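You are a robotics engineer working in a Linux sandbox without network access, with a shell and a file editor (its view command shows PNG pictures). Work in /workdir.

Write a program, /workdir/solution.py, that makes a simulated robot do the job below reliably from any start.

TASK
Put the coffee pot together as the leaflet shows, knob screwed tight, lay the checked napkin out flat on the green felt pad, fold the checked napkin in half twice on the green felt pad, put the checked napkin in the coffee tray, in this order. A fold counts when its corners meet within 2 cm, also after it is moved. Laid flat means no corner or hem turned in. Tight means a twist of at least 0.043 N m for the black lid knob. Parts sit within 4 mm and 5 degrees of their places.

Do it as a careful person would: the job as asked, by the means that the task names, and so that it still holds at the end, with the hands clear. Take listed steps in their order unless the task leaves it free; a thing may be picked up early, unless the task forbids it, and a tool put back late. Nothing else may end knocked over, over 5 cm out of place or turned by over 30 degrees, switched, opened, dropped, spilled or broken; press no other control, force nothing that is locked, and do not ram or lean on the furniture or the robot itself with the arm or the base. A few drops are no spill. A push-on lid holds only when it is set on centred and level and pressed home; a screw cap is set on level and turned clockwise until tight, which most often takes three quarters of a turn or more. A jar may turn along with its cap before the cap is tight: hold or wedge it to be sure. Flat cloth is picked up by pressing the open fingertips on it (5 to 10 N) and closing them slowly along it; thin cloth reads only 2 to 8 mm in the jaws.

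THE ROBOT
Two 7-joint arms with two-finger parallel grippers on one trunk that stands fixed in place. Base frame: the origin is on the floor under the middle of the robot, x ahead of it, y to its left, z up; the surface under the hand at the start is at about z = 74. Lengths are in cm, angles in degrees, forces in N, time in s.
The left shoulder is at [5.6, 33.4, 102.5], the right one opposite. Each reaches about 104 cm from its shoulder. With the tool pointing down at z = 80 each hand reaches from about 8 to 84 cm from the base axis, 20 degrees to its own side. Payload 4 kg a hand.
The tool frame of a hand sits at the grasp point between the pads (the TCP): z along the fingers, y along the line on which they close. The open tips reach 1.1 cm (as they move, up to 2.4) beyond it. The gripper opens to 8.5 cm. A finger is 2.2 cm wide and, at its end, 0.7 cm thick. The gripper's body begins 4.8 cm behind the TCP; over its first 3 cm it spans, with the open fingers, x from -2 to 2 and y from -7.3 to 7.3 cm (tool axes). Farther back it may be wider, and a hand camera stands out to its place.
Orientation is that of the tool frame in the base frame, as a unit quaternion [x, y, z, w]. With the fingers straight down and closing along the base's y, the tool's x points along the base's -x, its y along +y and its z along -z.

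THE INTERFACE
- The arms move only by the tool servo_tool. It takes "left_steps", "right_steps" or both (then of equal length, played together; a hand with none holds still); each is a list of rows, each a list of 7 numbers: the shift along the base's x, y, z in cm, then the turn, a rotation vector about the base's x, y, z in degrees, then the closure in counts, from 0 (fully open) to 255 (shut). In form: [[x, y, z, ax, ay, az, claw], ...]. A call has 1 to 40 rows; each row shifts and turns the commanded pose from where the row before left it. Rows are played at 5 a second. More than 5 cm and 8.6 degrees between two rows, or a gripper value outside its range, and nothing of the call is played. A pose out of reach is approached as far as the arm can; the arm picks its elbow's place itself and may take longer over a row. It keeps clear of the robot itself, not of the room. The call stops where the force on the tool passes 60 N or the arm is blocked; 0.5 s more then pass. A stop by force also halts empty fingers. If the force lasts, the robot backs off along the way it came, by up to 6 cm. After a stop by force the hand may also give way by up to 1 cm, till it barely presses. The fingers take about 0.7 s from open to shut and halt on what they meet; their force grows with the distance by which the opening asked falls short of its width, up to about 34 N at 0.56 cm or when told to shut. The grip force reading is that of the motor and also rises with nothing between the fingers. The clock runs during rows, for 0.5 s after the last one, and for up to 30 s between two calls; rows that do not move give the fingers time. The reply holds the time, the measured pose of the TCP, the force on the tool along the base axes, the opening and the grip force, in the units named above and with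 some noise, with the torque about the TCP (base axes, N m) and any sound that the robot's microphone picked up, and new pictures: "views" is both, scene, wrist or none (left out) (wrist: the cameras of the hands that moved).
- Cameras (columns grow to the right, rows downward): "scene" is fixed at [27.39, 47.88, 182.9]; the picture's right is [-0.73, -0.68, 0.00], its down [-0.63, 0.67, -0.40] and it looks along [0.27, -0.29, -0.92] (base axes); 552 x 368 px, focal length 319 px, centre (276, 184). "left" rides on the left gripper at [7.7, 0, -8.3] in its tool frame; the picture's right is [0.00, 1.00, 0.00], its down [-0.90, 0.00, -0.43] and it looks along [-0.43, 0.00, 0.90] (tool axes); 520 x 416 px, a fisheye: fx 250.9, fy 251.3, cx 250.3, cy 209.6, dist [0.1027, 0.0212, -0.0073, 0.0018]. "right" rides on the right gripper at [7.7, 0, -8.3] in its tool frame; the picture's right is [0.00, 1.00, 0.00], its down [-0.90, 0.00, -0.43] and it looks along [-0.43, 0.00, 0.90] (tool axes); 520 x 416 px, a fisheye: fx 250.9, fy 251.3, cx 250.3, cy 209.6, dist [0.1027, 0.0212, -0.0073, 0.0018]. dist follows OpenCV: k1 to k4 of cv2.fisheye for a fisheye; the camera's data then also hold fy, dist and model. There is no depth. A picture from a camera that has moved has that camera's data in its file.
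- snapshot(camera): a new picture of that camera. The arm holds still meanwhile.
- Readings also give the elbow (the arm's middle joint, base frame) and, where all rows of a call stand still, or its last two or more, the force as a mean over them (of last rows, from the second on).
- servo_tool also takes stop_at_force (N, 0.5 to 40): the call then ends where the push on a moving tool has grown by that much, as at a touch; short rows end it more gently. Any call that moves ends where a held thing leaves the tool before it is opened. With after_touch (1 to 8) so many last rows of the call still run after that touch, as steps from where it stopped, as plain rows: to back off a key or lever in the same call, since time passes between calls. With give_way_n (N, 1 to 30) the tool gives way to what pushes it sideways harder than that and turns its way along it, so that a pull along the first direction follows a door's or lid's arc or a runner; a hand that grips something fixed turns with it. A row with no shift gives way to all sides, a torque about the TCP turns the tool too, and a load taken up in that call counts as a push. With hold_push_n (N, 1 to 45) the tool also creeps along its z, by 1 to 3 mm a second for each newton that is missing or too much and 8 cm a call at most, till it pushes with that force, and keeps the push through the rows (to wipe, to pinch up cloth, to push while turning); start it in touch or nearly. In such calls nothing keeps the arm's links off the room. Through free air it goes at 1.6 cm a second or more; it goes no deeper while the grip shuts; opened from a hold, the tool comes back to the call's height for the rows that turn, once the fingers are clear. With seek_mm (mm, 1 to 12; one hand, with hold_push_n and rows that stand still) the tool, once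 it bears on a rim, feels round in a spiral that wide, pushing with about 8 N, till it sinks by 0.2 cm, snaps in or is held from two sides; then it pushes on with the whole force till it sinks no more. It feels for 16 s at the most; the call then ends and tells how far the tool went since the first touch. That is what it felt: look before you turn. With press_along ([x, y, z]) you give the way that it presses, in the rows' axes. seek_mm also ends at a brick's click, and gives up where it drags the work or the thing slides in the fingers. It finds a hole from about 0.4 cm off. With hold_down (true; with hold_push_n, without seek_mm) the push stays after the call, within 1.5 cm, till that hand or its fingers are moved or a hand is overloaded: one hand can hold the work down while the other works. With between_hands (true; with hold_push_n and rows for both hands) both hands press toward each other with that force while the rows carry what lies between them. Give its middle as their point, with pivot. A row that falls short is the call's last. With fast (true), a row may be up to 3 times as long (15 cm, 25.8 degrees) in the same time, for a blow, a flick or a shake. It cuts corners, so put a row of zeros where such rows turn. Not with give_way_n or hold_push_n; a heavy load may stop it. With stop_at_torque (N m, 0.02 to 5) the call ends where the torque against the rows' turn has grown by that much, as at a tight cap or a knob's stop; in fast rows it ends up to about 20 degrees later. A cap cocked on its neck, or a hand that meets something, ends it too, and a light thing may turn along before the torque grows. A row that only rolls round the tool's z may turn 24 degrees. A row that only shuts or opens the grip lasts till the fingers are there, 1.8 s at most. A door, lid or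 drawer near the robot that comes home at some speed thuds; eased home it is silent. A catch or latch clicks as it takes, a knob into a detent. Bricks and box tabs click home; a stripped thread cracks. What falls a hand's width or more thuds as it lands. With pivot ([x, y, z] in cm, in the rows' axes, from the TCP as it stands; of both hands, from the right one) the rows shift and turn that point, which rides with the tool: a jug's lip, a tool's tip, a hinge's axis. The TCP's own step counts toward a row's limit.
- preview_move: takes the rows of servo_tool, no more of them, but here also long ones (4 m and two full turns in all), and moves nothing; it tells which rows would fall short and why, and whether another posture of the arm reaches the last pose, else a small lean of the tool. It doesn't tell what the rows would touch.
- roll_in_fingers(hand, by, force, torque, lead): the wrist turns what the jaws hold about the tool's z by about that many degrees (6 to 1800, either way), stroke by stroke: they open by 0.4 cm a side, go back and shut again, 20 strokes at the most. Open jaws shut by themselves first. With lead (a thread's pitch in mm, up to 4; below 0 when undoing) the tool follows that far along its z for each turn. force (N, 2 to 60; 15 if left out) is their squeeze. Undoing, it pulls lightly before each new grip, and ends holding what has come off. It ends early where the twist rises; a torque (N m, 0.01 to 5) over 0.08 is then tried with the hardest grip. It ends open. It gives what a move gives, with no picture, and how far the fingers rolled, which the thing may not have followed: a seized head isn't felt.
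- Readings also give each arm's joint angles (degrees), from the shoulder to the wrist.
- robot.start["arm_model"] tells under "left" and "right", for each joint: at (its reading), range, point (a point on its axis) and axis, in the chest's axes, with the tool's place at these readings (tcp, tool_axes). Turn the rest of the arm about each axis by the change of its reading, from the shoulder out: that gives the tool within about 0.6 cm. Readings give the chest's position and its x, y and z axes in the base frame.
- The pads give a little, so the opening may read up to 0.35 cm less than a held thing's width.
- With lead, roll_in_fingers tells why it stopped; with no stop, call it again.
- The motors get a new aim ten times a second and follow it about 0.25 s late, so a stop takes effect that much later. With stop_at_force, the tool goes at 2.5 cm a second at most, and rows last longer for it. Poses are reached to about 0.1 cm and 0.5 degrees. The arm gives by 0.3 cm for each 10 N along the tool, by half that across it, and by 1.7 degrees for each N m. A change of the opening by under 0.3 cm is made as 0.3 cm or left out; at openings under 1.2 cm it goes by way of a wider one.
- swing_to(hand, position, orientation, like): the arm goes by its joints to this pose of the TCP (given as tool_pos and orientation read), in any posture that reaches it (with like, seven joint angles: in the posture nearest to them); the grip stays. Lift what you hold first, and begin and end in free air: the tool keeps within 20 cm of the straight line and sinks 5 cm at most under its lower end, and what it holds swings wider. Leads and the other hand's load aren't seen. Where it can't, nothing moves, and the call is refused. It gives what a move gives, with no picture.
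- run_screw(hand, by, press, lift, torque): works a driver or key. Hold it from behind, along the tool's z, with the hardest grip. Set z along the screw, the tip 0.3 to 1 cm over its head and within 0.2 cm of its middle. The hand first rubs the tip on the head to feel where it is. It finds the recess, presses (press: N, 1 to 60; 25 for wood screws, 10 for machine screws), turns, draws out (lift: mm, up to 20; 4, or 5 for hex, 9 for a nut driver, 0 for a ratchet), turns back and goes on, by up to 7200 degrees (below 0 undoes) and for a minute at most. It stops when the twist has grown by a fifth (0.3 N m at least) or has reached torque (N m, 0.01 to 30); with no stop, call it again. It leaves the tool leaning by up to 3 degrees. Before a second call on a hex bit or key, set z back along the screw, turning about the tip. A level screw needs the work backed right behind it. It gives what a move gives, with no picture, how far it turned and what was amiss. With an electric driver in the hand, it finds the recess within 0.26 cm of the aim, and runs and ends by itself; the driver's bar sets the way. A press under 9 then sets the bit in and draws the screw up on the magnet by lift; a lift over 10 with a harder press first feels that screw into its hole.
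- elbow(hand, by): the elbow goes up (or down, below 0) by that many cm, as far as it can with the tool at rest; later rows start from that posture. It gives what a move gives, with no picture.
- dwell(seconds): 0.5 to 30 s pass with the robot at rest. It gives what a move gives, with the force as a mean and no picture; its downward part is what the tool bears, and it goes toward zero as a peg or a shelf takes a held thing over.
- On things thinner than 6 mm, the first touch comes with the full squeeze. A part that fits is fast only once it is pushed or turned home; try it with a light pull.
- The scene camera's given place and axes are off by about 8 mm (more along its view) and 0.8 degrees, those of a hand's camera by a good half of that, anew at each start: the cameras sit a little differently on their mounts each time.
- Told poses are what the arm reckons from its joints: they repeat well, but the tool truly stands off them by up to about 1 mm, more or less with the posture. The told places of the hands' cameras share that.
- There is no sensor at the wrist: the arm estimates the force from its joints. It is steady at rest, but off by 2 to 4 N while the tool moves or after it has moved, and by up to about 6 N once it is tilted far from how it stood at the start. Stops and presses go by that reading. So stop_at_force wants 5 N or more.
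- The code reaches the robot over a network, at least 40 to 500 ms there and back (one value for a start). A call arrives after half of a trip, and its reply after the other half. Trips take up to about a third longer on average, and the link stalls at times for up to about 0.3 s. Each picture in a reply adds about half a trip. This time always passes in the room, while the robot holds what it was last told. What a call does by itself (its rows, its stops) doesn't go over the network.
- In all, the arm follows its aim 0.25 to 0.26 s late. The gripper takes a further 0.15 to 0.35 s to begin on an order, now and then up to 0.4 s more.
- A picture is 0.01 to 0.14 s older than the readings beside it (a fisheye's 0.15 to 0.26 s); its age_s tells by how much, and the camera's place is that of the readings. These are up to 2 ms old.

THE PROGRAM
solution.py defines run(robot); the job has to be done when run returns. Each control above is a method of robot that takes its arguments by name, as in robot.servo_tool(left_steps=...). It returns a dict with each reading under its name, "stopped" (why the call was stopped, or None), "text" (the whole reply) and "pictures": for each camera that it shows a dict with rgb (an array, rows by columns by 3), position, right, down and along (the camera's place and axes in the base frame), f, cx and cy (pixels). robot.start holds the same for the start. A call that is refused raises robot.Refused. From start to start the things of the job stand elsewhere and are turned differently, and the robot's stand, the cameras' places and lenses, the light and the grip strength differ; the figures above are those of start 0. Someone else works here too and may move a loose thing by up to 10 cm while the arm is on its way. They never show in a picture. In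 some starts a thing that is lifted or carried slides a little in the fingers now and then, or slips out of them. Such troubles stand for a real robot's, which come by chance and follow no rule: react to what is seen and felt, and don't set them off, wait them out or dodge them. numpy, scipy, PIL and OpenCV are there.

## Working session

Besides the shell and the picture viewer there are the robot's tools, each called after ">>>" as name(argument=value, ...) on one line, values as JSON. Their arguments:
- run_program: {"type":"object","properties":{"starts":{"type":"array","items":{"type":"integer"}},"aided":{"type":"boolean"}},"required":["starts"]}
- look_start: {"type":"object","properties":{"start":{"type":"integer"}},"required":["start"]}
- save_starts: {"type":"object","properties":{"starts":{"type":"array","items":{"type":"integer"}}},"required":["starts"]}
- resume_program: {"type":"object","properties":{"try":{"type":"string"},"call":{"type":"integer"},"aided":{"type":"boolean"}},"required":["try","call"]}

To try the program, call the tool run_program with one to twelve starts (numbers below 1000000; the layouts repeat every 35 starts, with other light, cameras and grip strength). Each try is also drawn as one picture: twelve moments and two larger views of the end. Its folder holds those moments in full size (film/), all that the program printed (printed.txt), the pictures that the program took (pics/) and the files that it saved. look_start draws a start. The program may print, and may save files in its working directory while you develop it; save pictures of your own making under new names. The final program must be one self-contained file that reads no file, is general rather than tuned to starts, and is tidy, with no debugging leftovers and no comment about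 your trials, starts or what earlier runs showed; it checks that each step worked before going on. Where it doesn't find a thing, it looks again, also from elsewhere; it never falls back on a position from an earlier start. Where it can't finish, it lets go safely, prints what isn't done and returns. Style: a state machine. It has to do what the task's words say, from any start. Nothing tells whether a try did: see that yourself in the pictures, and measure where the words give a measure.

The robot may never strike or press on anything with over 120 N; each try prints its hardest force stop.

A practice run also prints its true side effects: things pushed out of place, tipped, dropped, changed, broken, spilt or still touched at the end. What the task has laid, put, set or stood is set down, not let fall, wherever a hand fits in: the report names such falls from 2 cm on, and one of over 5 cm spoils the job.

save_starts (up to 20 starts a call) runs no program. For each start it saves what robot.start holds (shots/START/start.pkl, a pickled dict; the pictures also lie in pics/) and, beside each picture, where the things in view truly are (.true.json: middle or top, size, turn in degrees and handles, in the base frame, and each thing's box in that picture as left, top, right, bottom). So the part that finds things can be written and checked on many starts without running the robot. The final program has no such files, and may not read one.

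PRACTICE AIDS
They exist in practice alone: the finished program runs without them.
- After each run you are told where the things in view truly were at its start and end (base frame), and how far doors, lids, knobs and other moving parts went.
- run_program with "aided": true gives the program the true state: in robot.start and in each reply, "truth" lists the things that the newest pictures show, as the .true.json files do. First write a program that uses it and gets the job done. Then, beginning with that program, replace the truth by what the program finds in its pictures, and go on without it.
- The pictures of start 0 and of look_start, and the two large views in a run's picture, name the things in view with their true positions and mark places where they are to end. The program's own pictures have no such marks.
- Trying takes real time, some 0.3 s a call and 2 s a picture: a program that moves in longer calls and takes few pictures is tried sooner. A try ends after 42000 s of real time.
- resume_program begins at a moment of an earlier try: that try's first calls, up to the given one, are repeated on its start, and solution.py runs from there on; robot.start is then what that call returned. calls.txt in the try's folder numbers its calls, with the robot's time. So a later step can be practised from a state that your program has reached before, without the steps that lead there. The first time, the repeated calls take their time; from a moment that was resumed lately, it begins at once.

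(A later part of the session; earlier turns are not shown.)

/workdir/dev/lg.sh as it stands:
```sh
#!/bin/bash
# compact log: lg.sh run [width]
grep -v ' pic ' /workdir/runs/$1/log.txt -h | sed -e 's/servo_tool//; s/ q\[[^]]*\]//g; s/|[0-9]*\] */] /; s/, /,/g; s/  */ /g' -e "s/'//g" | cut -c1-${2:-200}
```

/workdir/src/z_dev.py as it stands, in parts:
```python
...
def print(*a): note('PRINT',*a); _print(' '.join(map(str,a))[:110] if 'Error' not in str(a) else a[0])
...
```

```bash
cd /workdir; cat src/d_table.py src/f_cloth.py src/y_run.py src/z_dev.py dev/x_cloth.py
```

```text
# ---------------------------------------------------------------- the pad and the tray

class Rectangle(namedtuple("Rectangle", "centre yaw size")):
    """An upright rectangle on the table; size is along yaw and across it."""

    @classmethod
    def around(cls, xy):
        centre, size, yaw = cv2.minAreaRect(np.asarray(xy, np.float32))
        swapped = round((yaw - wrap(yaw, 90)) / 90) % 2
        return cls(np.array(centre), wrap(yaw, 90), np.array(size[::-1] if swapped else size))

    @property
    def axes(self):
        return heading(np.array([self.yaw, self.yaw + 90]))

    def place(self, local):
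        return self.centre + np.asarray(local) @ self.axes

    @property
    def corners(self):
        return self.place(self.size / 2 * np.array([[-1, -1], [1, -1], [1, 1], [-1, 1]]))

    def beyond(self, xy):
        """How far places lie outside; negative inside."""
        return (np.abs((np.asarray(xy)[..., :2] - self.centre) @ self.axes.T) - self.size / 2).max(-1)

    def sides(self, count):
        """Points along the four sides, and the outward direction at each."""
        normals = np.repeat(heading(np.arange(4) * 90), count, 0)
        along = np.tile(np.linspace(-0.88, 0.88, count), 4)[:, None] * normals[:, ::-1]
        return self.place((normals + along) * self.size / 2), normals @ self.axes


def find_pad(view):
    """The green patch on the table, roughly, or None."""
    chart = Chart(view.on_plane(view.middle, PAD_TOP), 60, 0.4)
    rgb, seen = view.colours(at(chart.xy, PAD_TOP))
    green = largest(chart.depth(seen & (chart.blur(greenness(rgb), 0.4) > 0.1)) > 1.0)
    if green.sum() * chart.cell ** 2 < 300:
        return None
    return Rectangle.around(chart.xy[chart.depth(~green) < 1.0])


def calibrate(views, pad):
    """Fits a camera's mount and the pad to the pad's edges as seen with the hand turned several ways.

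    Returns the mount, the pad and the typical misfit.
    """
    def rectangle(state):
        return Rectangle(state[6:8], state[8], state[9:])

    def misfit(state, edges):
        gaps = []
        for view, pixels in zip(views, edges):
            view.remount(state[:6])
            gaps.append(rectangle(state).beyond(view.on_plane(pixels, PAD_TOP)))
        return np.concatenate(gaps + [0.1 * state[:6]])

    state = np.r_[np.zeros(6), pad.centre, pad.yaw, pad.size]
    for reach in (2.0, 1.0, 0.7):
        points, outward = rectangle(state).sides(40)
        edges = []
        for view in views:
            view.remount(state[:6])
            pixels, found = falling_edges(view, at(points, PAD_TOP), at(outward, 0), reach,
                                          lambda rgb: rgb[..., 1] - rgb[..., 0], 6)
            beside, _ = view.colours(at(points[:, None] + outward[:, None] * [[-reach], [reach]], PAD_TOP))
            edges.append(pixels[found & (greenness(beside[:, 0]) > 0.08) & (blueness(beside[:, 1]) < 0.1)])
        fit = least_squares(misfit, state, args=(edges,), loss="cauchy", f_scale=reach / 8)
        state = fit.x
    return state[:6], rectangle(state), np.median(np.abs(fit.fun)) if len(fit.fun) > 150 else np.inf


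TRAY_SIZE, TRAY_RIM, TRAY_FLOOR = np.array([22.5, 21.0]), TABLE + 3.0, TABLE + 0.5


def find_tray(view, centre, pad, least=1.2):
    """The tray, known by its light, narrow rim around wood yellower than the table; None if it is not in sight."""
    chart = Chart(centre, 36, 0.2)
    rgb, seen = view.colours(at(chart.xy, TRAY_RIM))
    seen &= pad.beyond(chart.xy) > 0
    light = lightness(rgb)
    ridge = seen * np.tanh((chart.blur(light, 0.15) - chart.blur(light, 0.7)) / 0.06)
    yellow = seen * np.tanh((yellowness(rgb) - np.median(yellowness(rgb)[seen])) / 0.05)
    best, best_value = None, 0.0
    for yaw in range(-90, 90, 2):
        beyond = Rectangle(np.zeros(2), yaw, TRAY_SIZE).beyond(Chart((0, 0), 16, chart.cell).xy)
        rim, floor = np.abs(beyond + 0.3) < 0.25, beyond < 0
        place, value = chart.peak(cv2.filter2D(ridge, -1, rim / rim.sum()) + cv2.filter2D(yellow, -1, floor / floor.sum()))
        if value > best_value:
            best, best_value = Rectangle(place, yaw, TRAY_SIZE), value
    note("tray", best, best_value)
    return best if best_value > least else None


# ---------------------------------------------------------------- seeing the napkin

SIDE, CHECK, STRIPE = 31.2, 3.9, 1.1
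CURLED = 0.6  # so much of a corner's tip is missing from the outline where it does not lie flat
HALO = 0.25  # by which the light cloth outshines the dark felt around it

# A point of the outline: the bearing from it into the cloth, how much it looks like a corner of the napkin
# (0 to 1), and how many of that corner's two hems are striped.
Tip = namedtuple("Tip", "place inward likeness stripes")


class Quadrangle(namedtuple("Quadrangle", "corners hems missing waviness")):
    """Corners, anticlockwise from the near right one; side lengths; how much of each corner's tip is not
    seen; and how far the outline strays from the sides."""

    @property
    def centre(self):
        return self.corners.mean(0)

    @property
    def middles(self):
        return (self.corners + np.roll(self.corners, -1, 0)) / 2

    @property
    def yaw(self):
        return float(wrap(bearing(np.roll(self.corners, -1, 0) - self.corners), 90).mean())


def cloth_mask(chart, rgb, seen, on_pad):
    """The cells that hang together with the napkin's red stripes and are neither felt nor wood; None if none."""
    rgb = chart.blur(rgb, 0.12)
    red, light = redness(rgb), lightness(rgb)
    stripes = seen & (red - chart.blur(red, 0.9) > 0.012) & (red > np.median(red[seen & ~on_pad]) + 0.03)
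    stripes &= largest(chart.depth(~stripes) < 1.7)
    if stripes.sum() * chart.cell ** 2 < 12:
        return None
    away = chart.depth(~stripes)
    felt = on_pad & (greenness(rgb) > 0.5 * np.percentile(np.r_[greenness(rgb)[on_pad & seen], 0.2], 90))
    labels = np.full(seen.shape, cv2.GC_PR_BGD, np.uint8)
    labels[chart.depth(away < 2.2) > 1.9] = cv2.GC_PR_FGD
    labels[chart.depth(away < 2.0) > 2.6] = cv2.GC_FGD
    labels[(away > 5.5) | felt | ~seen] = cv2.GC_BGD
    features = np.clip(np.stack([60 * light - 150, 110 + 600 * yellowness(rgb), 110 + 400 * red], -1), 0, 255)
    cv2.grabCut(features.astype(np.uint8), labels, None, None, None, 3, cv2.GC_INIT_WITH_MASK)
    on_wood = (labels % 2 == 1) & ((away < 1) | (light > np.percentile(light[stripes], 20) - 0.2))
    mask = np.where(on_pad, seen & ~felt & (away < 5.5), on_wood)
    return ndimage.binary_fill_holes(largest(chart.blur(mask, 0.22) > 0.5))


class Cloth:
    """The napkin as one picture shows it from above."""

    def __init__(self, view, centre, room):
        self.chart = chart = Chart(centre, 34, 0.15)
        ground, pad = at(chart.xy, PAD_TOP + 0.1), room.pad
        rgb, seen = view.colours(ground)
        x, y = np.moveaxis(chart.xy - pad.centre, -1, 0)
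        table = (x > -pad.size[0] / 2 - 2) & ((x < 24) | (y < -14))
        clear = (np.abs(room.tray.beyond(chart.xy)) > 1.2) & (chart.depth(chart.blur(blueness(rgb), 0.4) < 0.2) > 1.0)
        self.mask = cloth_mask(chart, rgb, seen & table & clear, pad.beyond(chart.xy) < -0.3)
        if self.mask is None:
            raise Trouble("the napkin is not in sight")
        self.red = redness(rgb)
        self.cells = chart.xy[self.mask]
        self.area, self.centre = len(self.cells) * chart.cell ** 2, self.cells.mean(0)
        self.outline = chart.xy[self.mask & (chart.depth(self.mask) < 1.2 * chart.cell)]
        self.whole = chart.read(chart.depth(seen), self.outline).min() > 0.5

    def tips(self):
        """The points of the outline, sharpest first."""
        reach = 3.0
        disc = norm(Chart((0, 0), reach, self.chart.cell).xy) < reach
        angles = 360 * self.chart.read(cv2.filter2D(self.mask.astype(np.float32), -1, disc / disc.sum()), self.outline)
        tips = []
        while angles.min() < 155:
            place = self.outline[np.argmin(angles)]
            tips.append(self.match_corner(place, bearing(self.cells[norm(self.cells - place) < 5.5].mean(0) - place)))
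            angles[norm(self.outline - place) < 3.5] = 360
        return tips

    def match_corner(self, place, inward):
        """Lays the pattern of each of the napkin's corners, with its two hems, over this point of the outline."""
        cell, before, size, play = 0.25, 4, 42, 12
        along = (np.arange(size) - before + 0.5) * cell
        u, v = np.meshgrid(along, along, indexing="ij")
        body = (np.minimum(u, v) > 0.2) & (u + v > 3)
        hems = np.sign(np.minimum(u, v)) * (np.abs(np.abs(np.minimum(u, v)) - 0.65) < 0.35) * (u + v > 3)
        lines = [(along % CHECK < STRIPE) if striped else (along % CHECK > CHECK - STRIPE) for striped in (0, 1)]
        wide = (np.moveaxis(np.indices((size + play + 6,) * 2), 0, -1) - before - play + 0.5) * cell
        red = np.where(self.mask, np.clip(self.red, *np.percentile(self.red[self.mask], [20, 95])),
                       np.median(self.red[self.mask]))
        best = Tip(place, float(inward), 0.0, 0)
        for angle in inward + np.arange(-24, 25, 3):
            points = place + wide @ heading(np.array([angle - 45, angle + 45]))
            edges = cv2.matchTemplate(self.chart.read(self.mask, points), np.float32(hems / (hems > 0).sum()), cv2.TM_CCORR)
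            patch = self.chart.read(red, points)
            for first, second in itertools.product((0, 1), (0, 1)):
                pattern = np.float32(lines[first][:, None] + 1.0) * np.float32(lines[second] + 1.0)
                match = cv2.matchTemplate(patch, pattern, cv2.TM_CCOEFF_NORMED, mask=body.astype(np.uint8))
                likeness = float((np.nan_to_num(match, posinf=0) * np.maximum(edges, 0)).max())
                if likeness > best.likeness:
                    best = best._replace(likeness=likeness, stripes=first + second)
        return best

    def quadrangle(self):
        """Where the outline's four sides meet if they are drawn on straight, and how the outline departs from them."""
        corners = Rectangle.around(self.outline).corners
        for band in (3.5, 1.5, 0.8):
            corners = np.array([self.meeting_point(corners[k], corners[[k - 1, (k + 1) % 4]], band) for k in range(4)])
        hems = np.roll(corners, -1, 0) - corners
        offsets = self.outline[:, None] - corners
        off_hem = np.abs(np.einsum("nkd,kd->nk", offsets, heading(bearing(hems) + 90))).min(1)
        between = norm(offsets).min(1) > 4.5
        corners += np.sqrt(2) * HALO * unit(corners.mean(0) - corners)
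        return Quadrangle(corners, norm(hems) - 2 * HALO, norm(offsets).min(0), off_hem[between].max(initial=0))

    def meeting_point(self, corner, neighbours, band):
        normals, levels = [], []
        for span in neighbours - corner:
            axes = heading(bearing(span) + np.array([0, 90]))
            along, aside = ((self.outline - corner) @ axes.T).T
            near = (along > 0.11 * norm(span)) & (along < 5 + 0.3 * norm(span)) & (np.abs(aside) < band)
            if near.sum() < 12:
                return corner
            slope, offset = np.polyfit(along[near], aside[near], 1)
            normals.append(axes[1] - slope * axes[0])
            levels.append(normals[-1] @ corner + offset)
        return np.linalg.lstsq(normals, levels)[0]


def far_end(views, piece):
    """Refits a Rectangle of cloth on the felt to what {side: view} show of its far corners; None if they do not show."""
    def moved(state):
        return piece._replace(centre=piece.centre + state[:2], yaw=piece.yaw + state[2])

    def misfit(state, edges):
        return np.r_[moved(state).beyond(edges) - 0.1, 0.02 * state]

    state = np.zeros(3)
    for reach in (3.0, 1.0):
        points, outward = moved(state).sides(50)
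        edges = []
        for side, view in views.items():
            near = np.abs(norm(points - moved(state).place(piece.size / 2 * [1, side])) - 6.5) < 4
            pixels, found = falling_edges(view, at(points[near], PAD_TOP + 0.15), at(outward[near], 0), reach,
                                          lambda rgb: -np.clip(greenness(rgb), 0.03, 1), 0.04)
            edges.append(view.on_plane(pixels[found], PAD_TOP + 0.15))
        fit = least_squares(misfit, state, args=(np.concatenate(edges),), loss="cauchy", f_scale=reach / 4)
        state = fit.x
    note("far_end", state, (np.abs(fit.fun) < 0.35).sum(), len(fit.fun))
    return moved(state) if (np.abs(fit.fun) < 0.35).sum() > 25 else None


# ---------------------------------------------------------------- the job

class Job(Machine):
    """The steps of the task in their order, each done by a machine of its own."""

    patience = 4
    DUTIES = ("putting the coffee pot together", "laying the napkin out flat", "folding the napkin twice",
              "putting the napkin in the tray")

    def __init__(self, rig):
        super().__init__(rig)
        self.done = 0

    def step(self, machine, following, done):
        """Runs a step's machine. A napkin that has come into disorder is laid out anew."""
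        try:
            if not machine.run():
                return self.withdraw
        except Spoilt as spoilt:
            print(spoilt)
            self.done = 1
            return self.spread
        self.done = done
        return following

    # The states.

    def begin(self):
        return self.step(Bearings(self.rig), self.assemble, 0)

    def assemble(self):
        return self.step(Assembly(self.rig), self.spread, 1)

    def spread(self):
        return self.step(Spreading(self.rig), self.fold, 2)

    def fold(self):
        return self.step(Folding(self.rig, 0), self.fold_again, 2)

    def fold_again(self):
        return self.step(Folding(self.rig, 1), self.stow, 3)

    def stow(self):
        return self.step(Stowing(self.rig), self.withdraw, 4)

    def withdraw(self):
        for arm in self.rig.arms:
            self.park(arm)

    def recover(self):
        self.abandon()
        return self.withdraw


def run(robot):
    job = Job(Rig(robot))
    job.run()
    if job.done < len(job.DUTIES):
        print("Not done: %s." % "; ".join(job.DUTIES[job.done:]))


# ---- development only
import pickle as _pk, time as _tm, traceback as _tb
_LOG=[]; _F=open('log.txt','w'); _T0=_tm.time(); TRUTH={}; _CLK=[0]
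def note(*a):
    s=' '.join(np.array2string(x,precision=2,suppress_small=True,max_line_width=300).replace('\n','') if isinstance(x,np.ndarray) else f'{x:.2f}' if isinstance(x,float) else str(x) for x in a)
    _F.write(f'[{_CLK[0]:.0f}|{_tm.time()-_T0:.0f}] '+s+'\n'); _F.flush()
class _Spy:
    def __init__(s,r):
        s._r=r; s.Refused=r.Refused; s.start=dict(r.start); s.n=0
        if 'left_tool_pos' not in s.start: s.start.update(r.dwell(seconds=.5)); s.n=1
        if 'arm_model' not in s.start: s.start['arm_model']=_MODEL
        s._truth(s.start)
    def _truth(s,r):
        t=r.get('truth')
        if isinstance(t,dict): t=t.get('things')
        for a in t or []: TRUTH[a['name']]=a
    def __getattr__(s,k):
        f=getattr(s._r,k)
        def g(**kw):
            r=f(**kw); s.n+=1; s._truth(r)
            if k!='snapshot' and 'clock' in r:
                _CLK[0]=r['clock']
                hs=[h for h in('left','right') if h+'_steps' in kw or kw.get('hand')==h] or ['left','right']
                note(f'   #{s.n}',k,{a:b for a,b in kw.items() if 'steps' not in a and a not in('orientation','like','position','hand')} or '',*[f"|{h[0]} {r[h+'_tool_pos']} F{r[h+'_contact_force']} T{r[h+'_torque'][2]} g{r[h+'_finger_gap']} q{np.round(r[h+'_joint angles']).astype(int).tolist()} E{r[h+'_elbow'][1]:.0f}" for h in hs],('STOP '+r['stopped'][:90]) if r['stopped'] else '',
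                  ' / '.join(l for l in r['text'].split('\n') if not l.startswith(('left','right','clock','chest','truth')))[:400])
            return r
        return g
_pic=Rig.picture
def _picture(s,arm):
    v=_pic(s,arm); import sys
    f=sys._getframe(1); tag=[]
    while f and len(tag)<4: tag.append(f.f_code.co_name); f=f.f_back
    d=dict(v.__dict__); d['tool']=tuple(v.tool); d.pop('free'); d['rgb']=cv2.imencode('.png',v.rgb)[1]
    _LOG.append(dict(view=d,arm=arm.name,mount=arm.mount.copy(),tag=getattr(s,'tag',None) or '<'.join(tag),truth=dict(TRUTH),call=s.robot.n)); note(f'   #{s.robot.n} pic',len(_LOG)-1,arm.name,_LOG[-1]['tag'])
    return v
Rig.picture=_picture
_NAMES={'pot':'blue enamel pot','filter chamber':'filter chamber','tamper':'coffee tamper','water sieve':'water sieve','lid':'enamel lid','knob':'black lid knob'}
def err(part,centre,arm=None):
    t=TRUTH.get(_NAMES[part.name]); return None if t is None else np.r_[(centre-t['centre'])@(np.eye(3) if arm is None else arm.axes),t['tilt']]
def _wrap(cls):
    import functools
    r=cls.run
    class C(Counter):
        def __setitem__(s,k,v): note('STATE',k,v); Counter.__setitem__(s,k,v)
    def run(s): s.visits=C(); return r(s)
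    cls.run=run
_wrap(Machine)
_print=print
def print(*a): note('PRINT',*a); _print(' '.join(map(str,a))[:110] if 'Error' not in str(a) else a[0])
_run=run
def run(robot):
    try: _run(_Spy(robot))
    except Exception: note(_tb.format_exc()); print(_tb.format_exc()[-600:])
    finally: _pk.dump(_LOG,open('log.pkl','wb')); note('end'); _F.flush()
_MODEL={'left': {'point': [[6.0, 33.0, -12.84], [5.62, 33.38, 0.0], [13.08, 41.57, 17.9], [20.69, 48.84, 36.13], [36.96, 36.12, 33.21], [45.36, 29.88, 31.55], [45.38, 29.89, 14.81]], 'tcp': [45.4, 29.91, 0.6]}, 'right': {'point': [[6.0, -33.0, -12.84], [6.3, -33.45, 0.0], [11.54, -30.74, 20.2], [15.99, -27.03, 40.44], [29.9, -12.36, 35.34], [37.18, -5.12, 32.73], [37.25, -5.12, 15.98]], 'tcp': [37.31, -5.14, 1.78]}}
def keep(rig): note('KEEP',repr(dict(pad=[np.array(a).tolist() for a in rig.room.pad],tray=[np.array(a).tolist() for a in rig.room.tray],mounts=[a.mount.tolist() for a in rig.arms],posts={k:[(np.array(p[0]).tolist(),float(p[1]),float(p[2])) for p in v] for k,v in rig.room.posts.items()})))
def report(what,shape):
    c=np.array(TRUTH.get('checked napkin',{}).get('own_corners',np.zeros((4,3)))); d=np.sort(norm(c[:,None]-c)[np.triu_indices(4,1)])
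    note(what,'gaps',d[:2] if what=='FOLD1' else d[-1],'hems',shape.hems,'miss',shape.missing,shape.waviness,c)
def NAP(): return np.array(TRUTH.get('checked napkin',{}).get('own_corners',np.zeros((4,3))))
def shot(rig,arm,what):
    rig.tag='trial'; rig.picture(arm); rig.tag=None; c=NAP(); note('TRIAL',what,[a.gap for a in rig.arms],c)
def both(rig,what,arms):
    if PICS:
        rig.tag='trial'
        for a in arms: rig.picture(a)
    rig.tag=None; note('TRIAL',what,[a.gap for a in rig.arms],NAP())
def watch(rig,what):
    if PICS>1 and what=='turn': rig.travel(rig.left, viewpoint(at(rig.right.pos, TABLE), 45, -90, 50 * heading(-90)))
    if PICS>1 and what=='hang': rig.travel(rig.left, rig.left.within_reach(viewpoint(at(rig.room.tray.centre, TABLE+8), 48, -70, 60 * heading(-70))))
    both(rig,what,rig.arms if PICS>1 else [rig.right])
PICS=globals().get('PICS',1)

PICS=1
def fake_pot(rig):
    t=TRUTH['blue enamel pot']; c=np.array(t['centre'][:2])
    rig.room.posts['pot']=[(c,5.5,86.),(c,4.6,94),(c,1.5,97)]+[(c+o*heading(t['yaw']),1.5,86.) for o in(-8.7,-6.5,6.5,8.7)]
def assemble(self):
    fake_pot(self.rig); keep(self.rig); return self.spread
Job.assemble=assemble; Job.patience=1; Spreading.patience=18; EdgeWork.patience=9
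```

```bash
cd /workdir; sed -n 1,175p src/m_job.py
```

```text
# ---------------------------------------------------------------- the state machine

class Machine:
    """Each state is a method that does one step, checks it and returns the next state."""

    patience = 8

    def __init__(self, rig):
        self.rig, self.room = rig, rig.room
        self.visits = Counter()

    def run(self):
        """Runs from the state begin to the end; False where a state has been tried too often."""
        state = self.begin
        while state is not None:
            self.visits[state.__name__] += 1
            if self.visits[state.__name__] > self.patience:
                with contextlib.suppress(Trouble, self.rig.robot.Refused):
                    self.abandon()
                return False
            try:
                state = state()
            except (Trouble, self.rig.robot.Refused) as trouble:
                print("%s: %s" % (state.__name__, trouble))
                state = self.recover
        return True

    def abandon(self):
        for arm in self.rig.arms:
            self.free_hand(arm)

    def raise_hand(self, arm, by):
        self.rig.move({arm: [arm.within_reach(arm.goal._replace(pos=arm.pos + by * UP))]}, step=1.5)

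    def free_hand(self, arm):
        """Opens the fingers a little and draws them back and up."""
        self.rig.grip(arm, min(arm.gap + 1.5, OPEN))
        self.rig.move({arm: [arm.within_reach(arm.goal._replace(pos=arm.pos - 4 * arm.axes[:, 2]))]}, step=1.5)
        self.raise_hand(arm, 5)

    def search_shift(self, state):
        """Nothing at first; then ever other and wider steps aside, for a state that looks for something."""
        return 4 * min(self.visits[state] - 1, 3) * heading(130 * self.visits[state])

    def view_tray(self, near):
        return self.rig.look(self.rig.right, viewpoint(at(near, TABLE), 40, 0, (30, 0)))

    def sight_tray(self, near):
        tray = find_tray(self.view_tray(near), near, self.room.pad)
        self.room.tray = tray or self.room.tray
        return tray

    def rest_goal(self, arm):
        beside = 0.0 if self.room.pad is None else self.room.pad.centre[1]
        return Goal(np.array([48.0, beside + 36 * arm.side, TABLE + 34]), attitude(0, (14, 0)), OPEN)

    def park(self, arm):
        if abs(arm.axes[1, 2]) > 0.5:
            self.raise_hand(arm, max(TABLE + 26 - arm.pos[2], 0))
            self.rig.swing(arm, self.rest_goal(arm))
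        if norm(arm.pos - self.rest_goal(arm).pos) > 2:
            self.rig.travel(arm, self.rest_goal(arm))
        if abs(arm.joints[2]) > 25:
            self.rig.swing(arm, self.rest_goal(arm))


class Bearings(Machine):
    """Finds the pad and calibrates both hand cameras on it."""

    def begin(self):
        for arm in self.rig.arms:
            self.rig.swing(arm, self.rest_goal(arm))
        return self.seek_pad

    def recover(self):
        return self.begin

    def seek_pad(self):
        ahead = np.array([58.0, (0, 15, -15)[(self.visits["seek_pad"] - 1) % 3], TABLE])
        self.room.pad = find_pad(self.rig.look(self.rig.right, viewpoint(ahead, 44)))
        return self.seek_pad if self.room.pad is None else self.calibrate_camera

    def calibrate_camera(self):
        arm = self.rig.left if self.rig.right.mount.any() else self.rig.right
        middle = at(self.room.pad.centre, PAD_TOP)
        views = [self.rig.look(arm, viewpoint(middle + [0, aside * arm.side, 0], distance, yaw * arm.side, lean))
                 for aside, distance, yaw, lean in ((10, 36, 80, (8, 0)), (-10, 36, -70, (8, 0)), (0, 42, 0, (14, 0)))]
        mount, pad, misfit = calibrate(views, find_pad(views[-1]) or self.room.pad)
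        if misfit > 0.1 or np.abs(mount).max() > 3:
            raise Trouble("the pad's edges do not fit")
        arm.mount, self.room.pad, self.room.napkin = mount, pad, pad.place([-5, -28])
        return self.seek_tray if arm is self.rig.right else None

    def seek_tray(self):
        if not self.sight_tray(self.room.pad.centre + [22, -32] + self.search_shift("seek_tray")):
            return self.seek_tray
        self.park(self.rig.right)
        return self.calibrate_camera


class Assembly(Machine):
    """Stacks the parts on the pot in the leaflet's order with the left hand, and screws the knob tight."""

    def __init__(self, rig):
        super().__init__(rig)
        self.arm = rig.left
        self.stack = [POT]
        self.feet = {}
        self.spout = heading(0)
        self.held = None
        self.sag = 0.0
        self.set_in = self.threaded = False

    @property
    def part(self):
        return LEAFLET[len(self.stack) - 1]

    @property
    def stack_top(self):
        return TABLE + max(part.seat + part.height for part in self.stack)

    def record(self, part, foot):
        self.feet[part] = foot
        self.room.posts[part.name] = [(foot, part.radius, foot[2] + part.height)]
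        if part is POT:
            self.room.posts[part.name] += [(foot[:2] + out * self.spout, 1.5, foot[2] + part.height)
                                           for out in (-8.7, -6.5, 6.5, 8.7)]

    def holding(self, part):
        return self.arm.asked_gap == SHUT and -0.3 < self.arm.gap - part.grasp.width < 0.5

    def held_pose(self):
        """The held part's foot and axis in the base frame."""
        foot, axis = self.held
        return self.arm.pos + self.arm.axes @ foot, self.arm.axes @ axis

    def note_held(self, foot, axis):
        self.held = (foot - self.arm.pos) @ self.arm.axes, axis @ self.arm.axes

    def carrying_goal(self, foot, yaw):
        """The goal that holds the part upright with its foot there."""
        axes = attitude(yaw)
        axis = axes @ self.held[1]
        axes = turn(unit(np.cross(axis, UP)) * np.degrees(np.arccos(np.clip(axis[2], -1, 1)))) @ axes
        return Goal(foot - axes @ self.held[0], axes, SHUT)

    def carry(self, part, foot, yaw):
        rim = self.held[0] + part.radius * unit(np.cross(at(heading(np.arange(0, 360, 30)), 0), self.held[1]))
        self.rig.travel(self.arm, self.carrying_goal(foot, yaw), rim, (part.name,), step=3)

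    def grasp_goal(self, part):
        """The most upright grasp of the part that the arm reaches with room around the hand."""
        foot, grasp, arm = self.feet[part], part.grasp, self.arm
        options = []
        for swing, side, tilt in itertools.product(range(-140, 141, 20), (1, -1), (0, 8, 16, 24)):
            yaw = bearing(arm.outward(foot)) + swing
            axes = attitude(yaw, tilt * heading(yaw))
            tips = foot + at(side * grasp.radius * heading(yaw + 90), part.height - grasp.depth + tilt / 90)
            goal = Goal(tips - tip_length(grasp.width) * axes[:, 2], axes, grasp.gap)
            room = self.room.clearance(arm.outline(goal), self.beneath(part))
            slack = arm.slack(goal._replace(pos=goal.pos + 4 * UP))
            options.append((min(room, 3) + 5 * min(slack, 0.3) - tilt / 16 - abs(swing) / 200, goal))
        return max(options, key=lambda option: option[0])[1]

    def beneath(self, part):
        """The names of the part and of those that it stands on."""
        return [other.name for other, foot in self.feet.items() if norm((foot - self.feet[part])[:2]) < 3]

    def sight(self, view, part, half):
        """Looks for the part around where it was; how far it has moved, or None if it is not there."""
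        foot = self.feet[part]
        sighting = find_part([view], part, foot, half, foot[2])
        note("sight", part.name, sighting.foot, sighting.quality)
```

```bash
cd /workdir; for s in 8 9 10 11 12 13 14 15 16 17 18 19; do echo "== $s"; dev/lg.sh 066_start$s 150 | grep -E '\] (FOLD[12]|TRAY|PRINT)|Error' | awk '!seen[$2 $3 $4 $5]++' | cut -c1-130; tail -1 runs/066_start$s/log.txt; done
```

```text
== 8
[138] PRINT lay_by_two: the fingers do not hold the cloth
[517] FOLD1 gaps [0.24 0.3 ] hems [15.53 31.38 15.24 32.06] miss [0.25 0.13 0.62 0.28] 0.47 [[ 56.9 -21.7 75.5] [ 56.5 8.8 75.1] [
[538] FOLD1 gaps [0.17 0.22] hems [31.4 15.19 31.73 15.49] miss [0.13 0.57 0.19 0.35] 0.37 [[ 41.9 -14.6 75.3] [ 72.5 -13.3 75. ] 
[563] FOLD1 gaps [0.14 0.24] hems [27.59 15.15 27.49 15.66] miss [0.42 0.71 0.2 0.29] 0.28 [[ 33.8 -19.4 73.4] [ 64.5 -19.1 75. ] 
[617] FOLD2 gaps 1.26 hems [15.79 15.91 15.92 16.4 ] miss [0.4 0.42 0.85 0.23] 0.40 [[ 56.3 -19.7 74.5] [ 55.5 -19.1 74.5] [ 55.4 
[644] FOLD2 gaps 1.22 hems [15.99 16.02 16.24 15.82] miss [0.52 0.95 0.21 0.4 ] 0.41 [[ 48.7 -14.3 74.5] [ 49.2 -13.4 74.5] [ 49.4
[656] FOLD2 gaps 1.20 hems [12.53 16.05 12.62 15.72] miss [0.19 0.84 0.29 0.39] 0.34 [[ 34. -17.2 72.9] [ 34.5 -16.3 73.1] [ 34.6 
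[666] FOLD2 gaps 1.21 hems [11.78 16.13 11.84 15.57] miss [0.18 0.82 0.26 0.27] 0.17 [[ 33.9 -17.4 72.2] [ 34.1 -16.4 72.4] [ 34.3
[709] TRAY 1.81 [[ 92.2 -38.1 75.1] [ 92.4 -37.3 75.3] [ 92.8 -36.9 75.4] [ 91.6 -38.2 75. ]] 259.47 -1.20 [-0.57 0.14] Rectangle(
[713|1491] end
== 9
[111] PRINT lay_by_two: the fingers do not hold the cloth
[510] PRINT carry: the move fell short
[544] PRINT the napkin does not lie as it should after 0 folds
[552] PRINT Not done: laying the napkin out flat; folding the napkin twice; putting the napkin in the tray.
[552|1095] end
== 10
[289] FOLD1 gaps [0.71 3.31] hems [15.76 31.33 15.71 32.68] miss [0.17 0.12 0.45 0.2 ] 0.57 [[61.7 23.4 74.5] [59.3 22.8 76.7] [62
[312] FOLD1 gaps [0.69 3.42] hems [31.42 15.47 31.88 15.71] miss [0.07 0.35 0.15 0.31] 0.38 [[77.7 1.7 74.5] [76.9 4.1 76.8] [47.2
[327] FOLD1 gaps [0.71 3.33] hems [28.42 15.22 28.2 15.74] miss [0.07 0.28 0.07 0.59] 0.43 [[70.5 -4.5 74.5] [69.8 -2.2 76.8] [39.
[340] FOLD1 gaps [0.75 3.4 ] hems [28.39 15.2 27.98 15.68] miss [0.17 0.27 0.04 0.67] 0.39 [[69.8 -4.8 74.5] [69.1 -2.4 76.8] [38.
[396] FOLD2 gaps 2.66 hems [16.19 16.12 16.07 16.21] miss [0.19 0.77 0.34 0.35] 0.33 [[62. -5.7 74.5] [61. -4.1 75.4] [63.5 -5. 75
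[428] FOLD2 gaps 2.67 hems [16.06 16.08 16.2 16.07] miss [0.69 0.36 0.3 0.22] 0.24 [[53.6 1.9 74.5] [55.3 2.9 75.4] [54.2 0.5 75. 
[453] FOLD2 gaps 2.51 hems [11.39 16.16 11.43 15.59] miss [0.22 0.37 0.36 0.31] 0.18 [[39.5 -1.2 71.1] [39.3 -0.3 73.4] [38.5 -2.6
[497] TRAY 2.62 [[ 92.7 -28.5 74.6] [ 91.1 -27.6 75.1] [ 93.7 -27.6 74.8] [ 92.9 -28.5 75. ]] 242.10 -1.20 [0.08 1.63] Rectangle(c
[505|1009] end
== 11
[94] PRINT lay_by_two: no clear way for the left hand
[312] FOLD1 gaps [1.16 1.18] hems [15.79 32.06 15.98 31.95] miss [0.16 0.72 0.3 0.49] 0.41 [[ 55.5 -22.9 74.5] [ 56.6 -22.6 74.8] 
[335] FOLD1 gaps [0.94 1.24] hems [31.83 15.72 32.18 15.66] miss [0.6 0.28 0.32 0.27] 0.52 [[ 41.6 -13.5 74.5] [ 42.1 -14.6 74.8] 
[350] FOLD1 gaps [0.95 1.5 ] hems [29.32 15.71 28.85 15.73] miss [0.34 0.34 0.34 0.56] 0.34 [[ 34.7 -18. 73.1] [ 34.8 -19.2 74. ] 
[363] FOLD1 gaps [0.97 1.45] hems [28.45 15.75 27.93 15.66] miss [0.34 0.28 0.41 0.92] 0.32 [[ 34.2 -18.5 72.6] [ 34.1 -19.7 73.4]
[422] FOLD2 gaps 1.70 hems [15.81 16.21 16.29 15.91] miss [0.28 0.58 0.77 0.32] 0.34 [[ 58.1 -19.9 74.9] [ 57.6 -21. 74.7] [ 57.2 
[453] FOLD2 gaps 1.59 hems [16.08 16.27 15.88 16.02] miss [0.65 0.84 0.27 0.33] 0.28 [[ 49.9 -14.6 74.8] [ 48.8 -14.2 74.6] [ 49.3
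[467] FOLD2 gaps 1.83 hems [12.72 16.3 12.68 15.97] miss [0.36 0.88 0.39 0.39] 0.23 [[ 34.4 -17.5 74.1] [ 33.5 -17.1 73.6] [ 34. -
[478] FOLD2 gaps 1.81 hems [11.34 16.35 12.41 15.76] miss [0.36 0.79 0.33 0.6 ] 0.80 [[ 33.9 -17.7 73.7] [ 33.1 -17.3 73. ] [ 33.7
[524] TRAY 0.97 [[100.6 -35.4 75.3] [101.3 -35.7 74.7] [100.8 -35.4 74.7] [100.8 -35.7 74.6]] 248.42 -1.20 [1.29 1.55] Rectangle(c
[532|982] end
== 12
[435] PRINT carry: the move fell short
[467] PRINT the napkin does not lie as it should after 0 folds
[474] PRINT Not done: laying the napkin out flat; folding the napkin twice; putting the napkin in the tray.
[474|902] end
== 13
[167] PRINT lay_by_two: the fingers do not hold the cloth
[418] PRINT grip_end: the fingers do not hold the cloth
[815] PRINT Not done: folding the napkin twice; putting the napkin in the tray.
[815|1268] end
== 14
[153] PRINT lay_by_two: the fingers do not hold the cloth
[351] FOLD1 gaps [0.67 0.78] hems [15.45 31.89 15.4 32.33] miss [0.3 0.31 0.4 0.07] 0.51 [[ 57.4 7.5 74.5] [ 58. 7.5 75. ] [ 56.1 
[372] FOLD1 gaps [0.55 1.16] hems [31.62 15.6 32.05 15.44] miss [0.27 0.56 0.08 0.4 ] 0.49 [[ 72.8 -12.5 74.5] [ 72.5 -13.6 74.7] 
[386] FOLD1 gaps [0.57 1.14] hems [28.68 15.55 28.59 15.57] miss [0.3 0.59 0.08 0.58] 0.34 [[ 65.2 -18.2 74.5] [ 65. -19.3 74.7] [
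[398] FOLD1 gaps [0.52 1.16] hems [27.97 15.56 28.1 15.64] miss [0.31 0.53 0.06 0.39] 0.26 [[ 64.5 -18.4 74.5] [ 64.2 -19.5 74.7] 
[451] FOLD2 gaps 1.98 hems [15.93 16.66 16.36 15.98] miss [0.13 0.5 1.15 0.15] 0.24 [[ 55.5 -19.6 74.5] [ 55.5 -20.4 74.6] [ 56.9 
[492] FOLD2 gaps 1.86 hems [12.37 16.47 11.22 15.74] miss [0.26 1.09 0.22 0.09] 0.22 [[ 35.3 -16.2 73.9] [ 34.5 -16.2 73.8] [ 34.3
[501] FOLD2 gaps 1.88 hems [12.62 16.7 11.26 15.59] miss [0.28 1.17 0.27 0.2 ] 0.22 [[ 34.8 -16.2 73.2] [ 33.9 -16.2 73.1] [ 33.8 
[543] TRAY 2.72 [[ 86. -46.6 74.6] [ 85.8 -47.3 74.6] [ 85.7 -48. 74.6] [ 84.3 -48.7 74.9]] 267.39 -1.80 [-0.39 -0.13] Rectangle(c
[547|1081] end
== 15
[147] PRINT lay_by_two: the fingers do not hold the cloth
[375] PRINT grip_end: the fingers do not hold the cloth
[743] PRINT Not done: folding the napkin twice; putting the napkin in the tray.
[743|1174] end
== 16
[682] PRINT Not done: putting the coffee pot together; laying the napkin out flat; folding the napkin twice; putting the napkin in
[682|1265] end
== 17
[102] PRINT lay_by_two: no clear way for the left hand
[202] PRINT lay_by_two: the fingers do not hold the cloth
[476] FOLD1 gaps [0.92 1.17] hems [15.59 31.75 15.37 32.43] miss [0.13 0.47 0.46 0.4 ] 0.43 [[ 56.8 -10.8 75.3] [ 56.1 -11.3 74.5]
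[499] FOLD1 gaps [0.95 1.19] hems [31.44 15.47 32.02 15.77] miss [0.56 0.43 0.44 0.15] 0.23 [[42.8 -4.9 75.1] [42.3 -4. 74.5] [72.
[514] FOLD1 gaps [0.95 1.28] hems [28.76 15.35 28.74 15.88] miss [0.48 0.38 0.35 0.43] 0.19 [[34.5 -9.2 74.3] [34.4 -8.3 73.4] [64
[528] FOLD1 gaps [0.92 1.14] hems [27.4 15.33 27.58 15.76] miss [0.45 0.42 0.36 0.41] 0.45 [[34. -9.5 73.6] [34.1 -8.7 72.8] [64.4
[584] FOLD2 gaps 1.73 hems [15.84 15.98 15.9 16.11] miss [0.19 0.75 0.39 0.2 ] 0.26 [[56.9 -8.7 74.6] [57.2 -8. 75.1] [56. -9.1 74
[629] FOLD2 gaps 2.01 hems [12.28 16.07 12.89 15.6 ] miss [0.25 0.45 0.32 0.19] 0.27 [[34. -7.3 73.3] [34.5 -7.5 74.2] [33.9 -6.3 
[640] FOLD2 gaps 2.40 hems [11.85 16.07 11.88 15.69] miss [0.4 0.37 0.19 0.21] 0.26 [[34.2 -7.2 72.2] [33.8 -7.2 73.5] [34.4 -6.2 
[685] TRAY 0.81 [[ 83.1 -38.8 75. ] [ 82.9 -38.9 75.4] [ 83. -38.9 74.6] [ 82.9 -39.3 75.1]] 284.49 -1.20 [0.33 0.11] Rectangle(ce
[692|1396] end
== 18
[152] PRINT lay_by_two: the move fell short
[528] FOLD1 gaps [1.58 2.3 ] hems [15.73 31.99 15.29 32.07] miss [0.09 1.66 1.33 0.55] 0.32 [[55.9 27.6 76.1] [56.1 -0.4 75.3] [55
[550] FOLD1 gaps [1.53 3.16] hems [31. 15.55 31.9 16.99] miss [1.5 1.32 0.07 0.2 ] 0.55 [[71.8 10.1 76. ] [44.8 4.8 75.2] [42.2 6.
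[564] FOLD1 gaps [1.75 3.12] hems [28.53 15.5 28.59 16.98] miss [0.35 1.37 0.03 0.45] 0.23 [[63.8 2.6 76.1] [35.7 1.5 74.8] [33.8 
[577] FOLD1 gaps [1.75 3.15] hems [28.57 15.44 28.29 17. ] miss [0.46 1.31 0.1 0.35] 0.32 [[63.6 2.4 76.1] [35.4 1.3 74.7] [33.6 3
[590] FOLD1 gaps [1.75 3.49] hems [28.3 15.52 27.99 16.91] miss [0.34 1.29 0.07 0.31] 0.28 [[63.2 2. 76.1] [34.8 1. 74.4] [34. 3.3
[649] FOLD2 gaps 9.05 hems [14.7 16.87 16.14 17.64] miss [0.51 1.13 0.43 0.28] 1.00 [[55.2 2.1 75. ] [55.2 2.6 75. ] [51.2 10.2 75
[649] PRINT the napkin does not lie as it should after 2 folds
[658] PRINT Not done: laying the napkin out flat; folding the napkin twice; putting the napkin in the tray.
[658|1233] end
== 19
[193] PRINT lay_by_two: the fingers do not hold the cloth
[446] FOLD1 gaps [1. 1.32] hems [15.84 31.71 15.25 32.48] miss [0.2 0.26 0.26 0.42] 0.57 [[55.7 22.9 75.1] [56.2 21.7 75.3] [56.1 
[467] FOLD1 gaps [0.94 1.17] hems [31.52 15.26 32.21 15.85] miss [0.75 0.17 0.36 0.16] 0.46 [[72.6 1.5 75.1] [71.5 1.1 75.2] [41.9
[480] FOLD1 gaps [0.93 1.12] hems [28.84 15.13 28.8 15.76] miss [0.93 0.2 0.27 0.46] 0.45 [[65.3 -4.1 75.1] [64.3 -4.6 75.2] [34.6
[492] FOLD1 gaps [1.08 1.09] hems [28.29 15.04 28.37 15.87] miss [0.78 0.18 0.14 0.38] 0.55 [[64.8 -4.3 75.1] [63.8 -4.7 75.2] [34
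[548] FOLD2 gaps 2.39 hems [15.91 16.16 16.25 16.24] miss [0.21 0.57 0.26 0.27] 0.31 [[56.5 -4.9 74.6] [55.7 -5.4 74.7] [57.7 -4.1
[574] FOLD2 gaps 2.30 hems [16.14 16.37 16.15 15.69] miss [0.61 0.22 0.34 0.18] 0.30 [[49. 1.7 74.6] [48.5 2.5 74.7] [49.8 0.6 74.
[586] FOLD2 gaps 2.58 hems [12.1 16.24 12.54 15.93] miss [0.35 0.35 0.25 0.4 ] 0.22 [[34.1 -1.6 73.2] [33.6 -0.6 73. ] [34.6 -2.8 
[596] FOLD2 gaps 2.52 hems [12.12 16.32 12.03 15.9 ] miss [0.36 0.4 0.25 0.34] 0.29 [[34. -1.6 72.5] [33.6 -0.4 72.3] [34.3 -2.6 7
[639] TRAY 22.79 [[ 93.2 -22.2 74.6] [ 71. -17.3 75.9] [ 91.5 -24.9 75.1] [ 92.9 -23.6 75.4]] 223.99 -1.20 [-2.28 -0.87] Rectangle
[645|1248] end
```

```bash
cd /workdir/dev; cat > t_fo.py <<'E'
import sys,re,glob,numpy as np
np.set_printoptions(precision=1,suppress=True,linewidth=200,floatmode='fixed')
def C(l):
    m=re.findall(r'\[\[.*?\]\]',l)[-1]; return np.array([float(x) for x in re.findall(r'-?\d+\.?\d*',m)]).reshape(-1,3)
for d in sorted(sum([glob.glob('../runs/%s_start*'%r) for r in sys.argv[1:]],[]),key=lambda s:(s.split('_')[0],int(s.split('start')[1]))):
    L=[l for l in open(d+'/log.txt') if re.search(r'\] (TRIAL|FOLD|TRAY)',l)]
    print(d[8:])
    i=0
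    for k,l in enumerate(L):
        if 'TRIAL in' in l and k+4<len(L) and 'TRIAL top' in L[k+2] and 'down' in L[k+3]:
            c0=C(L[k-1]); n=L[k-1].split()[1]
            o=np.argsort(c0[:,0]); near,far=o[:2],o[2:]
            if n=='FOLD0':
                near=near[np.argsort(-c0[near,1])]; far=far[np.argsort(-c0[far,1])]
                for j,s in enumerate('LR'):
                    print('  F1',s,'before z %.1f %.1f'%(c0[near[j],2],c0[far[j],2]),'gap',re.findall(r'shut \[(.*?)\]',L[k+1])[0].split(',')[j],'down',C(L[k+3])[near[j]]-C(L[k+3])[far[j]],'after',C(L[k+4])[near[j]]-C(L[k+4])[far[j]],'far z %.1f'%C(L[k+4])[far[j],2], 'far moved',(C(L[k+4])-C(L[k+2]))[far[j],:2])
            else:
                for t,x in(('before',L[k-1]),('shut',L[k+1]),('down',L[k+3]),('after',L[k+4])):
                    c=C(x); print('  F2 %-6s'%t,'near pair',c[near[0]]-c[near[1]],'far pair',c[far[0]]-c[far[1]],'near-far',c[near].mean(0)-c[far].mean(0),re.findall(r'(?:shut|down) \[(.*?)\]',x))
E
python3 t_fo.py 066
```

```text
066_start8
  F1 L before z 73.3 75.1 gap 0.12 down [ 0.1 -0.6  1.6] after [-0.1  0.2  0.2] far z 74.9 far moved [0.2 0.3]
  F1 R before z 73.2 75.8 gap  0.12 down [-0.2  0.3  1.1] after [ 0.1 -0.1  0.2] far z 75.3 far moved [ 0.4 -0.2]
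  F2 before near pair [-0.2  0.1 -0.1] far pair [-0.1  0.0 -0.1] near-far [-30.6  -0.3  -1.5] []
  F2 shut   near pair [-0.3  0.2 -0.1] far pair [-0.1 -0.1 -0.1] near-far [-30.6  -0.1   0.4] ['0.16, 0.2']
  F2 down   near pair [ 0.1  0.0 -0.2] far pair [-0.1  0.2  0.0] near-far [0.3 0.1 2.2] ['0.16, 0.2']
  F2 after  near pair [-0.2 -0.2 -0.1] far pair [-0.1  0.2  0.0] near-far [ 0.9 -0.6  0.0] []
066_start9
066_start10
  F1 L before z 72.0 75.5 gap 0.11 down [-3.4 -1.9  1.4] after [-2.4 -0.6  2.2] far z 74.5 far moved [0.6 0.2]
  F1 R before z 72.2 76.2 gap  0.15 down [ 0.1 -0.2  1.5] after [ 0.4 -0.5  0.3] far z 75.5 far moved [ 0.7 -0.4]
  F2 before near pair [-0.6 -0.4  0.2] far pair [-0.7  2.4  2.3] near-far [-30.4  -0.9  -1.1] []
  F2 shut   near pair [-0.6 -0.4  0.3] far pair [-0.8  2.4  2.3] near-far [-30.1  -0.6  -0.6] ['0.19, 0.19']
  F2 down   near pair [ 0.1 -0.4  0.3] far pair [0.1 2.6 0.8] near-far [0.8 0.0 1.8] ['0.19, 0.19']
  F2 after  near pair [ 0.3 -0.3 -0.4] far pair [-1.0  1.6  0.9] near-far [1.9 0.1 0.5] []
066_start11
  F1 L before z 72.7 75.2 gap 0.16 down [-0.1  0.4  1.8] after [0.2 1.1 0.3] far z 75.1 far moved [0.2 0.2]
  F1 R before z 72.5 74.5 gap  0.16 down [0.9 0.5 1.7] after [1.1 0.3 0.3] far z 74.5 far moved [0.2 0.0]
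  F2 before near pair [-0.1 -1.2  0.8] far pair [-0.9  0.3 -0.2] near-far [-30.5   0.4  -2.1] []
  F2 shut   near pair [ 0.3 -0.9  0.8] far pair [-0.7  0.3 -0.2] near-far [-30.5   0.7  -0.2] ['0.2, 0.2']
  F2 down   near pair [-0.9 -0.8  0.8] far pair [-0.7  0.0 -0.1] near-far [0.8 0.6 1.5] ['0.2, 0.2']
  F2 after  near pair [-0.5 -1.1 -0.2] far pair [-0.7  0.1 -0.1] near-far [1.0 0.0 0.2] []
066_start12
066_start13
066_start14
  F1 L before z 72.9 74.9 gap 0.15 down [-0.2 -1.3  1.8] after [0.6 0.0 0.5] far z 74.5 far moved [1.1 0.3]
  F1 R before z 72.4 76.1 gap  0.15 down [-0.3 -0.1  1.7] after [ 0.0 -0.3  0.6] far z 75.5 far moved [ 0.3 -0.3]
  F2 before near pair [-0.5 -0.1  0.1] far pair [-0.3 -1.1  0.2] near-far [-30.7  -0.5  -0.8] []
  F2 shut   near pair [-0.6 -0.2  0.2] far pair [-0.3 -1.1  0.2] near-far [-30.8  -0.2   0.4] ['0.2, 0.2']
  F2 down   near pair [-0.1 -0.3  0.2] far pair [-0.2 -1.0  0.3] near-far [ 0.4 -0.9  1.9] ['0.2, 0.2']
  F2 after  near pair [ 0.3  0.1 -0.2] far pair [ 0.0 -0.8  0.1] near-far [ 1.2 -1.1  0.0] []
066_start15
066_start16
066_start17
  F1 L before z 72.3 74.5 gap 0.17 down [-0.6 -1.4  2.4] after [-0.2  0.0  0.9] far z 74.5 far moved [0.2 0.2]
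  F1 R before z 72.7 74.7 gap  0.17 down [0.2 0.6 1.4] after [0.7 0.5 0.8] far z 74.5 far moved [0.0 0.0]
  F2 before near pair [-0.1 -0.8  0.8] far pair [ 0.0 -0.2 -0.9] near-far [-30.4   0.1  -1.8] []
  F2 shut   near pair [ 0.3 -0.8  0.6] far pair [ 0.2 -0.2 -0.9] near-far [-30.4   0.5  -0.2] ['0.2, 0.2']
  F2 down   near pair [-0.8 -0.7  0.7] far pair [ 0.1 -0.2 -0.9] near-far [0.8 1.2 1.4] ['0.2, 0.2']
  F2 after  near pair [-0.3 -0.7 -0.5] far pair [ 0.0  0.0 -0.6] near-far [1.0 0.8 0.0] []
066_start18
  F1 L before z 72.2 75.8 gap 0.16 down [-1.8 -0.4  0.4] after [-1.3  0.1  0.9] far z 75.2 far moved [1.2 0.4]
  F1 R before z 72.3 76.3 gap  0.16 down [0.6 1.7 0.5] after [0.8 2.1 0.5] far z 74.8 far moved [ 0.6 -0.3]
  F2 before near pair [-0.8  2.3 -2.5] far pair [-0.5 -0.5  1.6] near-far [-29.1  -0.1  -2.1] []
  F2 shut   near pair [-1.5  2.4 -3.2] far pair [-0.5 -0.5  1.6] near-far [-28.0  -0.2  -2.6] ['0.19, 0.16']
  F2 down   near pair [-3.4  7.3  0.0] far pair [ 0.7 -0.9  0.6] near-far [-1.9  3.1  1.0] ['0.19, 0.16']
  F2 after  near pair [-4.0  7.6  0.5] far pair [ 0.9 -1.5  0.5] near-far [-1.5  3.5  0.5] []
066_start19
  F1 L before z 72.5 75.5 gap 0.16 down [-1.2  1.0  1.5] after [-0.5  1.2 -0.2] far z 75.3 far moved [0.2 0.2]
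  F1 R before z 73.4 75.4 gap  0.16 down [1.0 0.2 1.5] after [1.0 0.1 0.0] far z 74.8 far moved [ 0.7 -0.2]
  F2 before near pair [-0.1 -0.9  0.6] far pair [-1.0 -0.4  0.1] near-far [-30.0   0.5  -1.9] []
  F2 shut   near pair [ 0.0 -1.1  0.8] far pair [-1.0 -0.4  0.0] near-far [-30.4   0.8  -0.3] ['0.21, 0.21']
  F2 down   near pair [-0.5 -0.9  0.8] far pair [-0.9 -0.3  0.0] near-far [0.9 0.7 1.4] ['0.21, 0.21']
  F2 after  near pair [-0.1 -0.8  0.2] far pair [-0.8 -0.5  0.1] near-far [1.6 0.7 0.3] []
```

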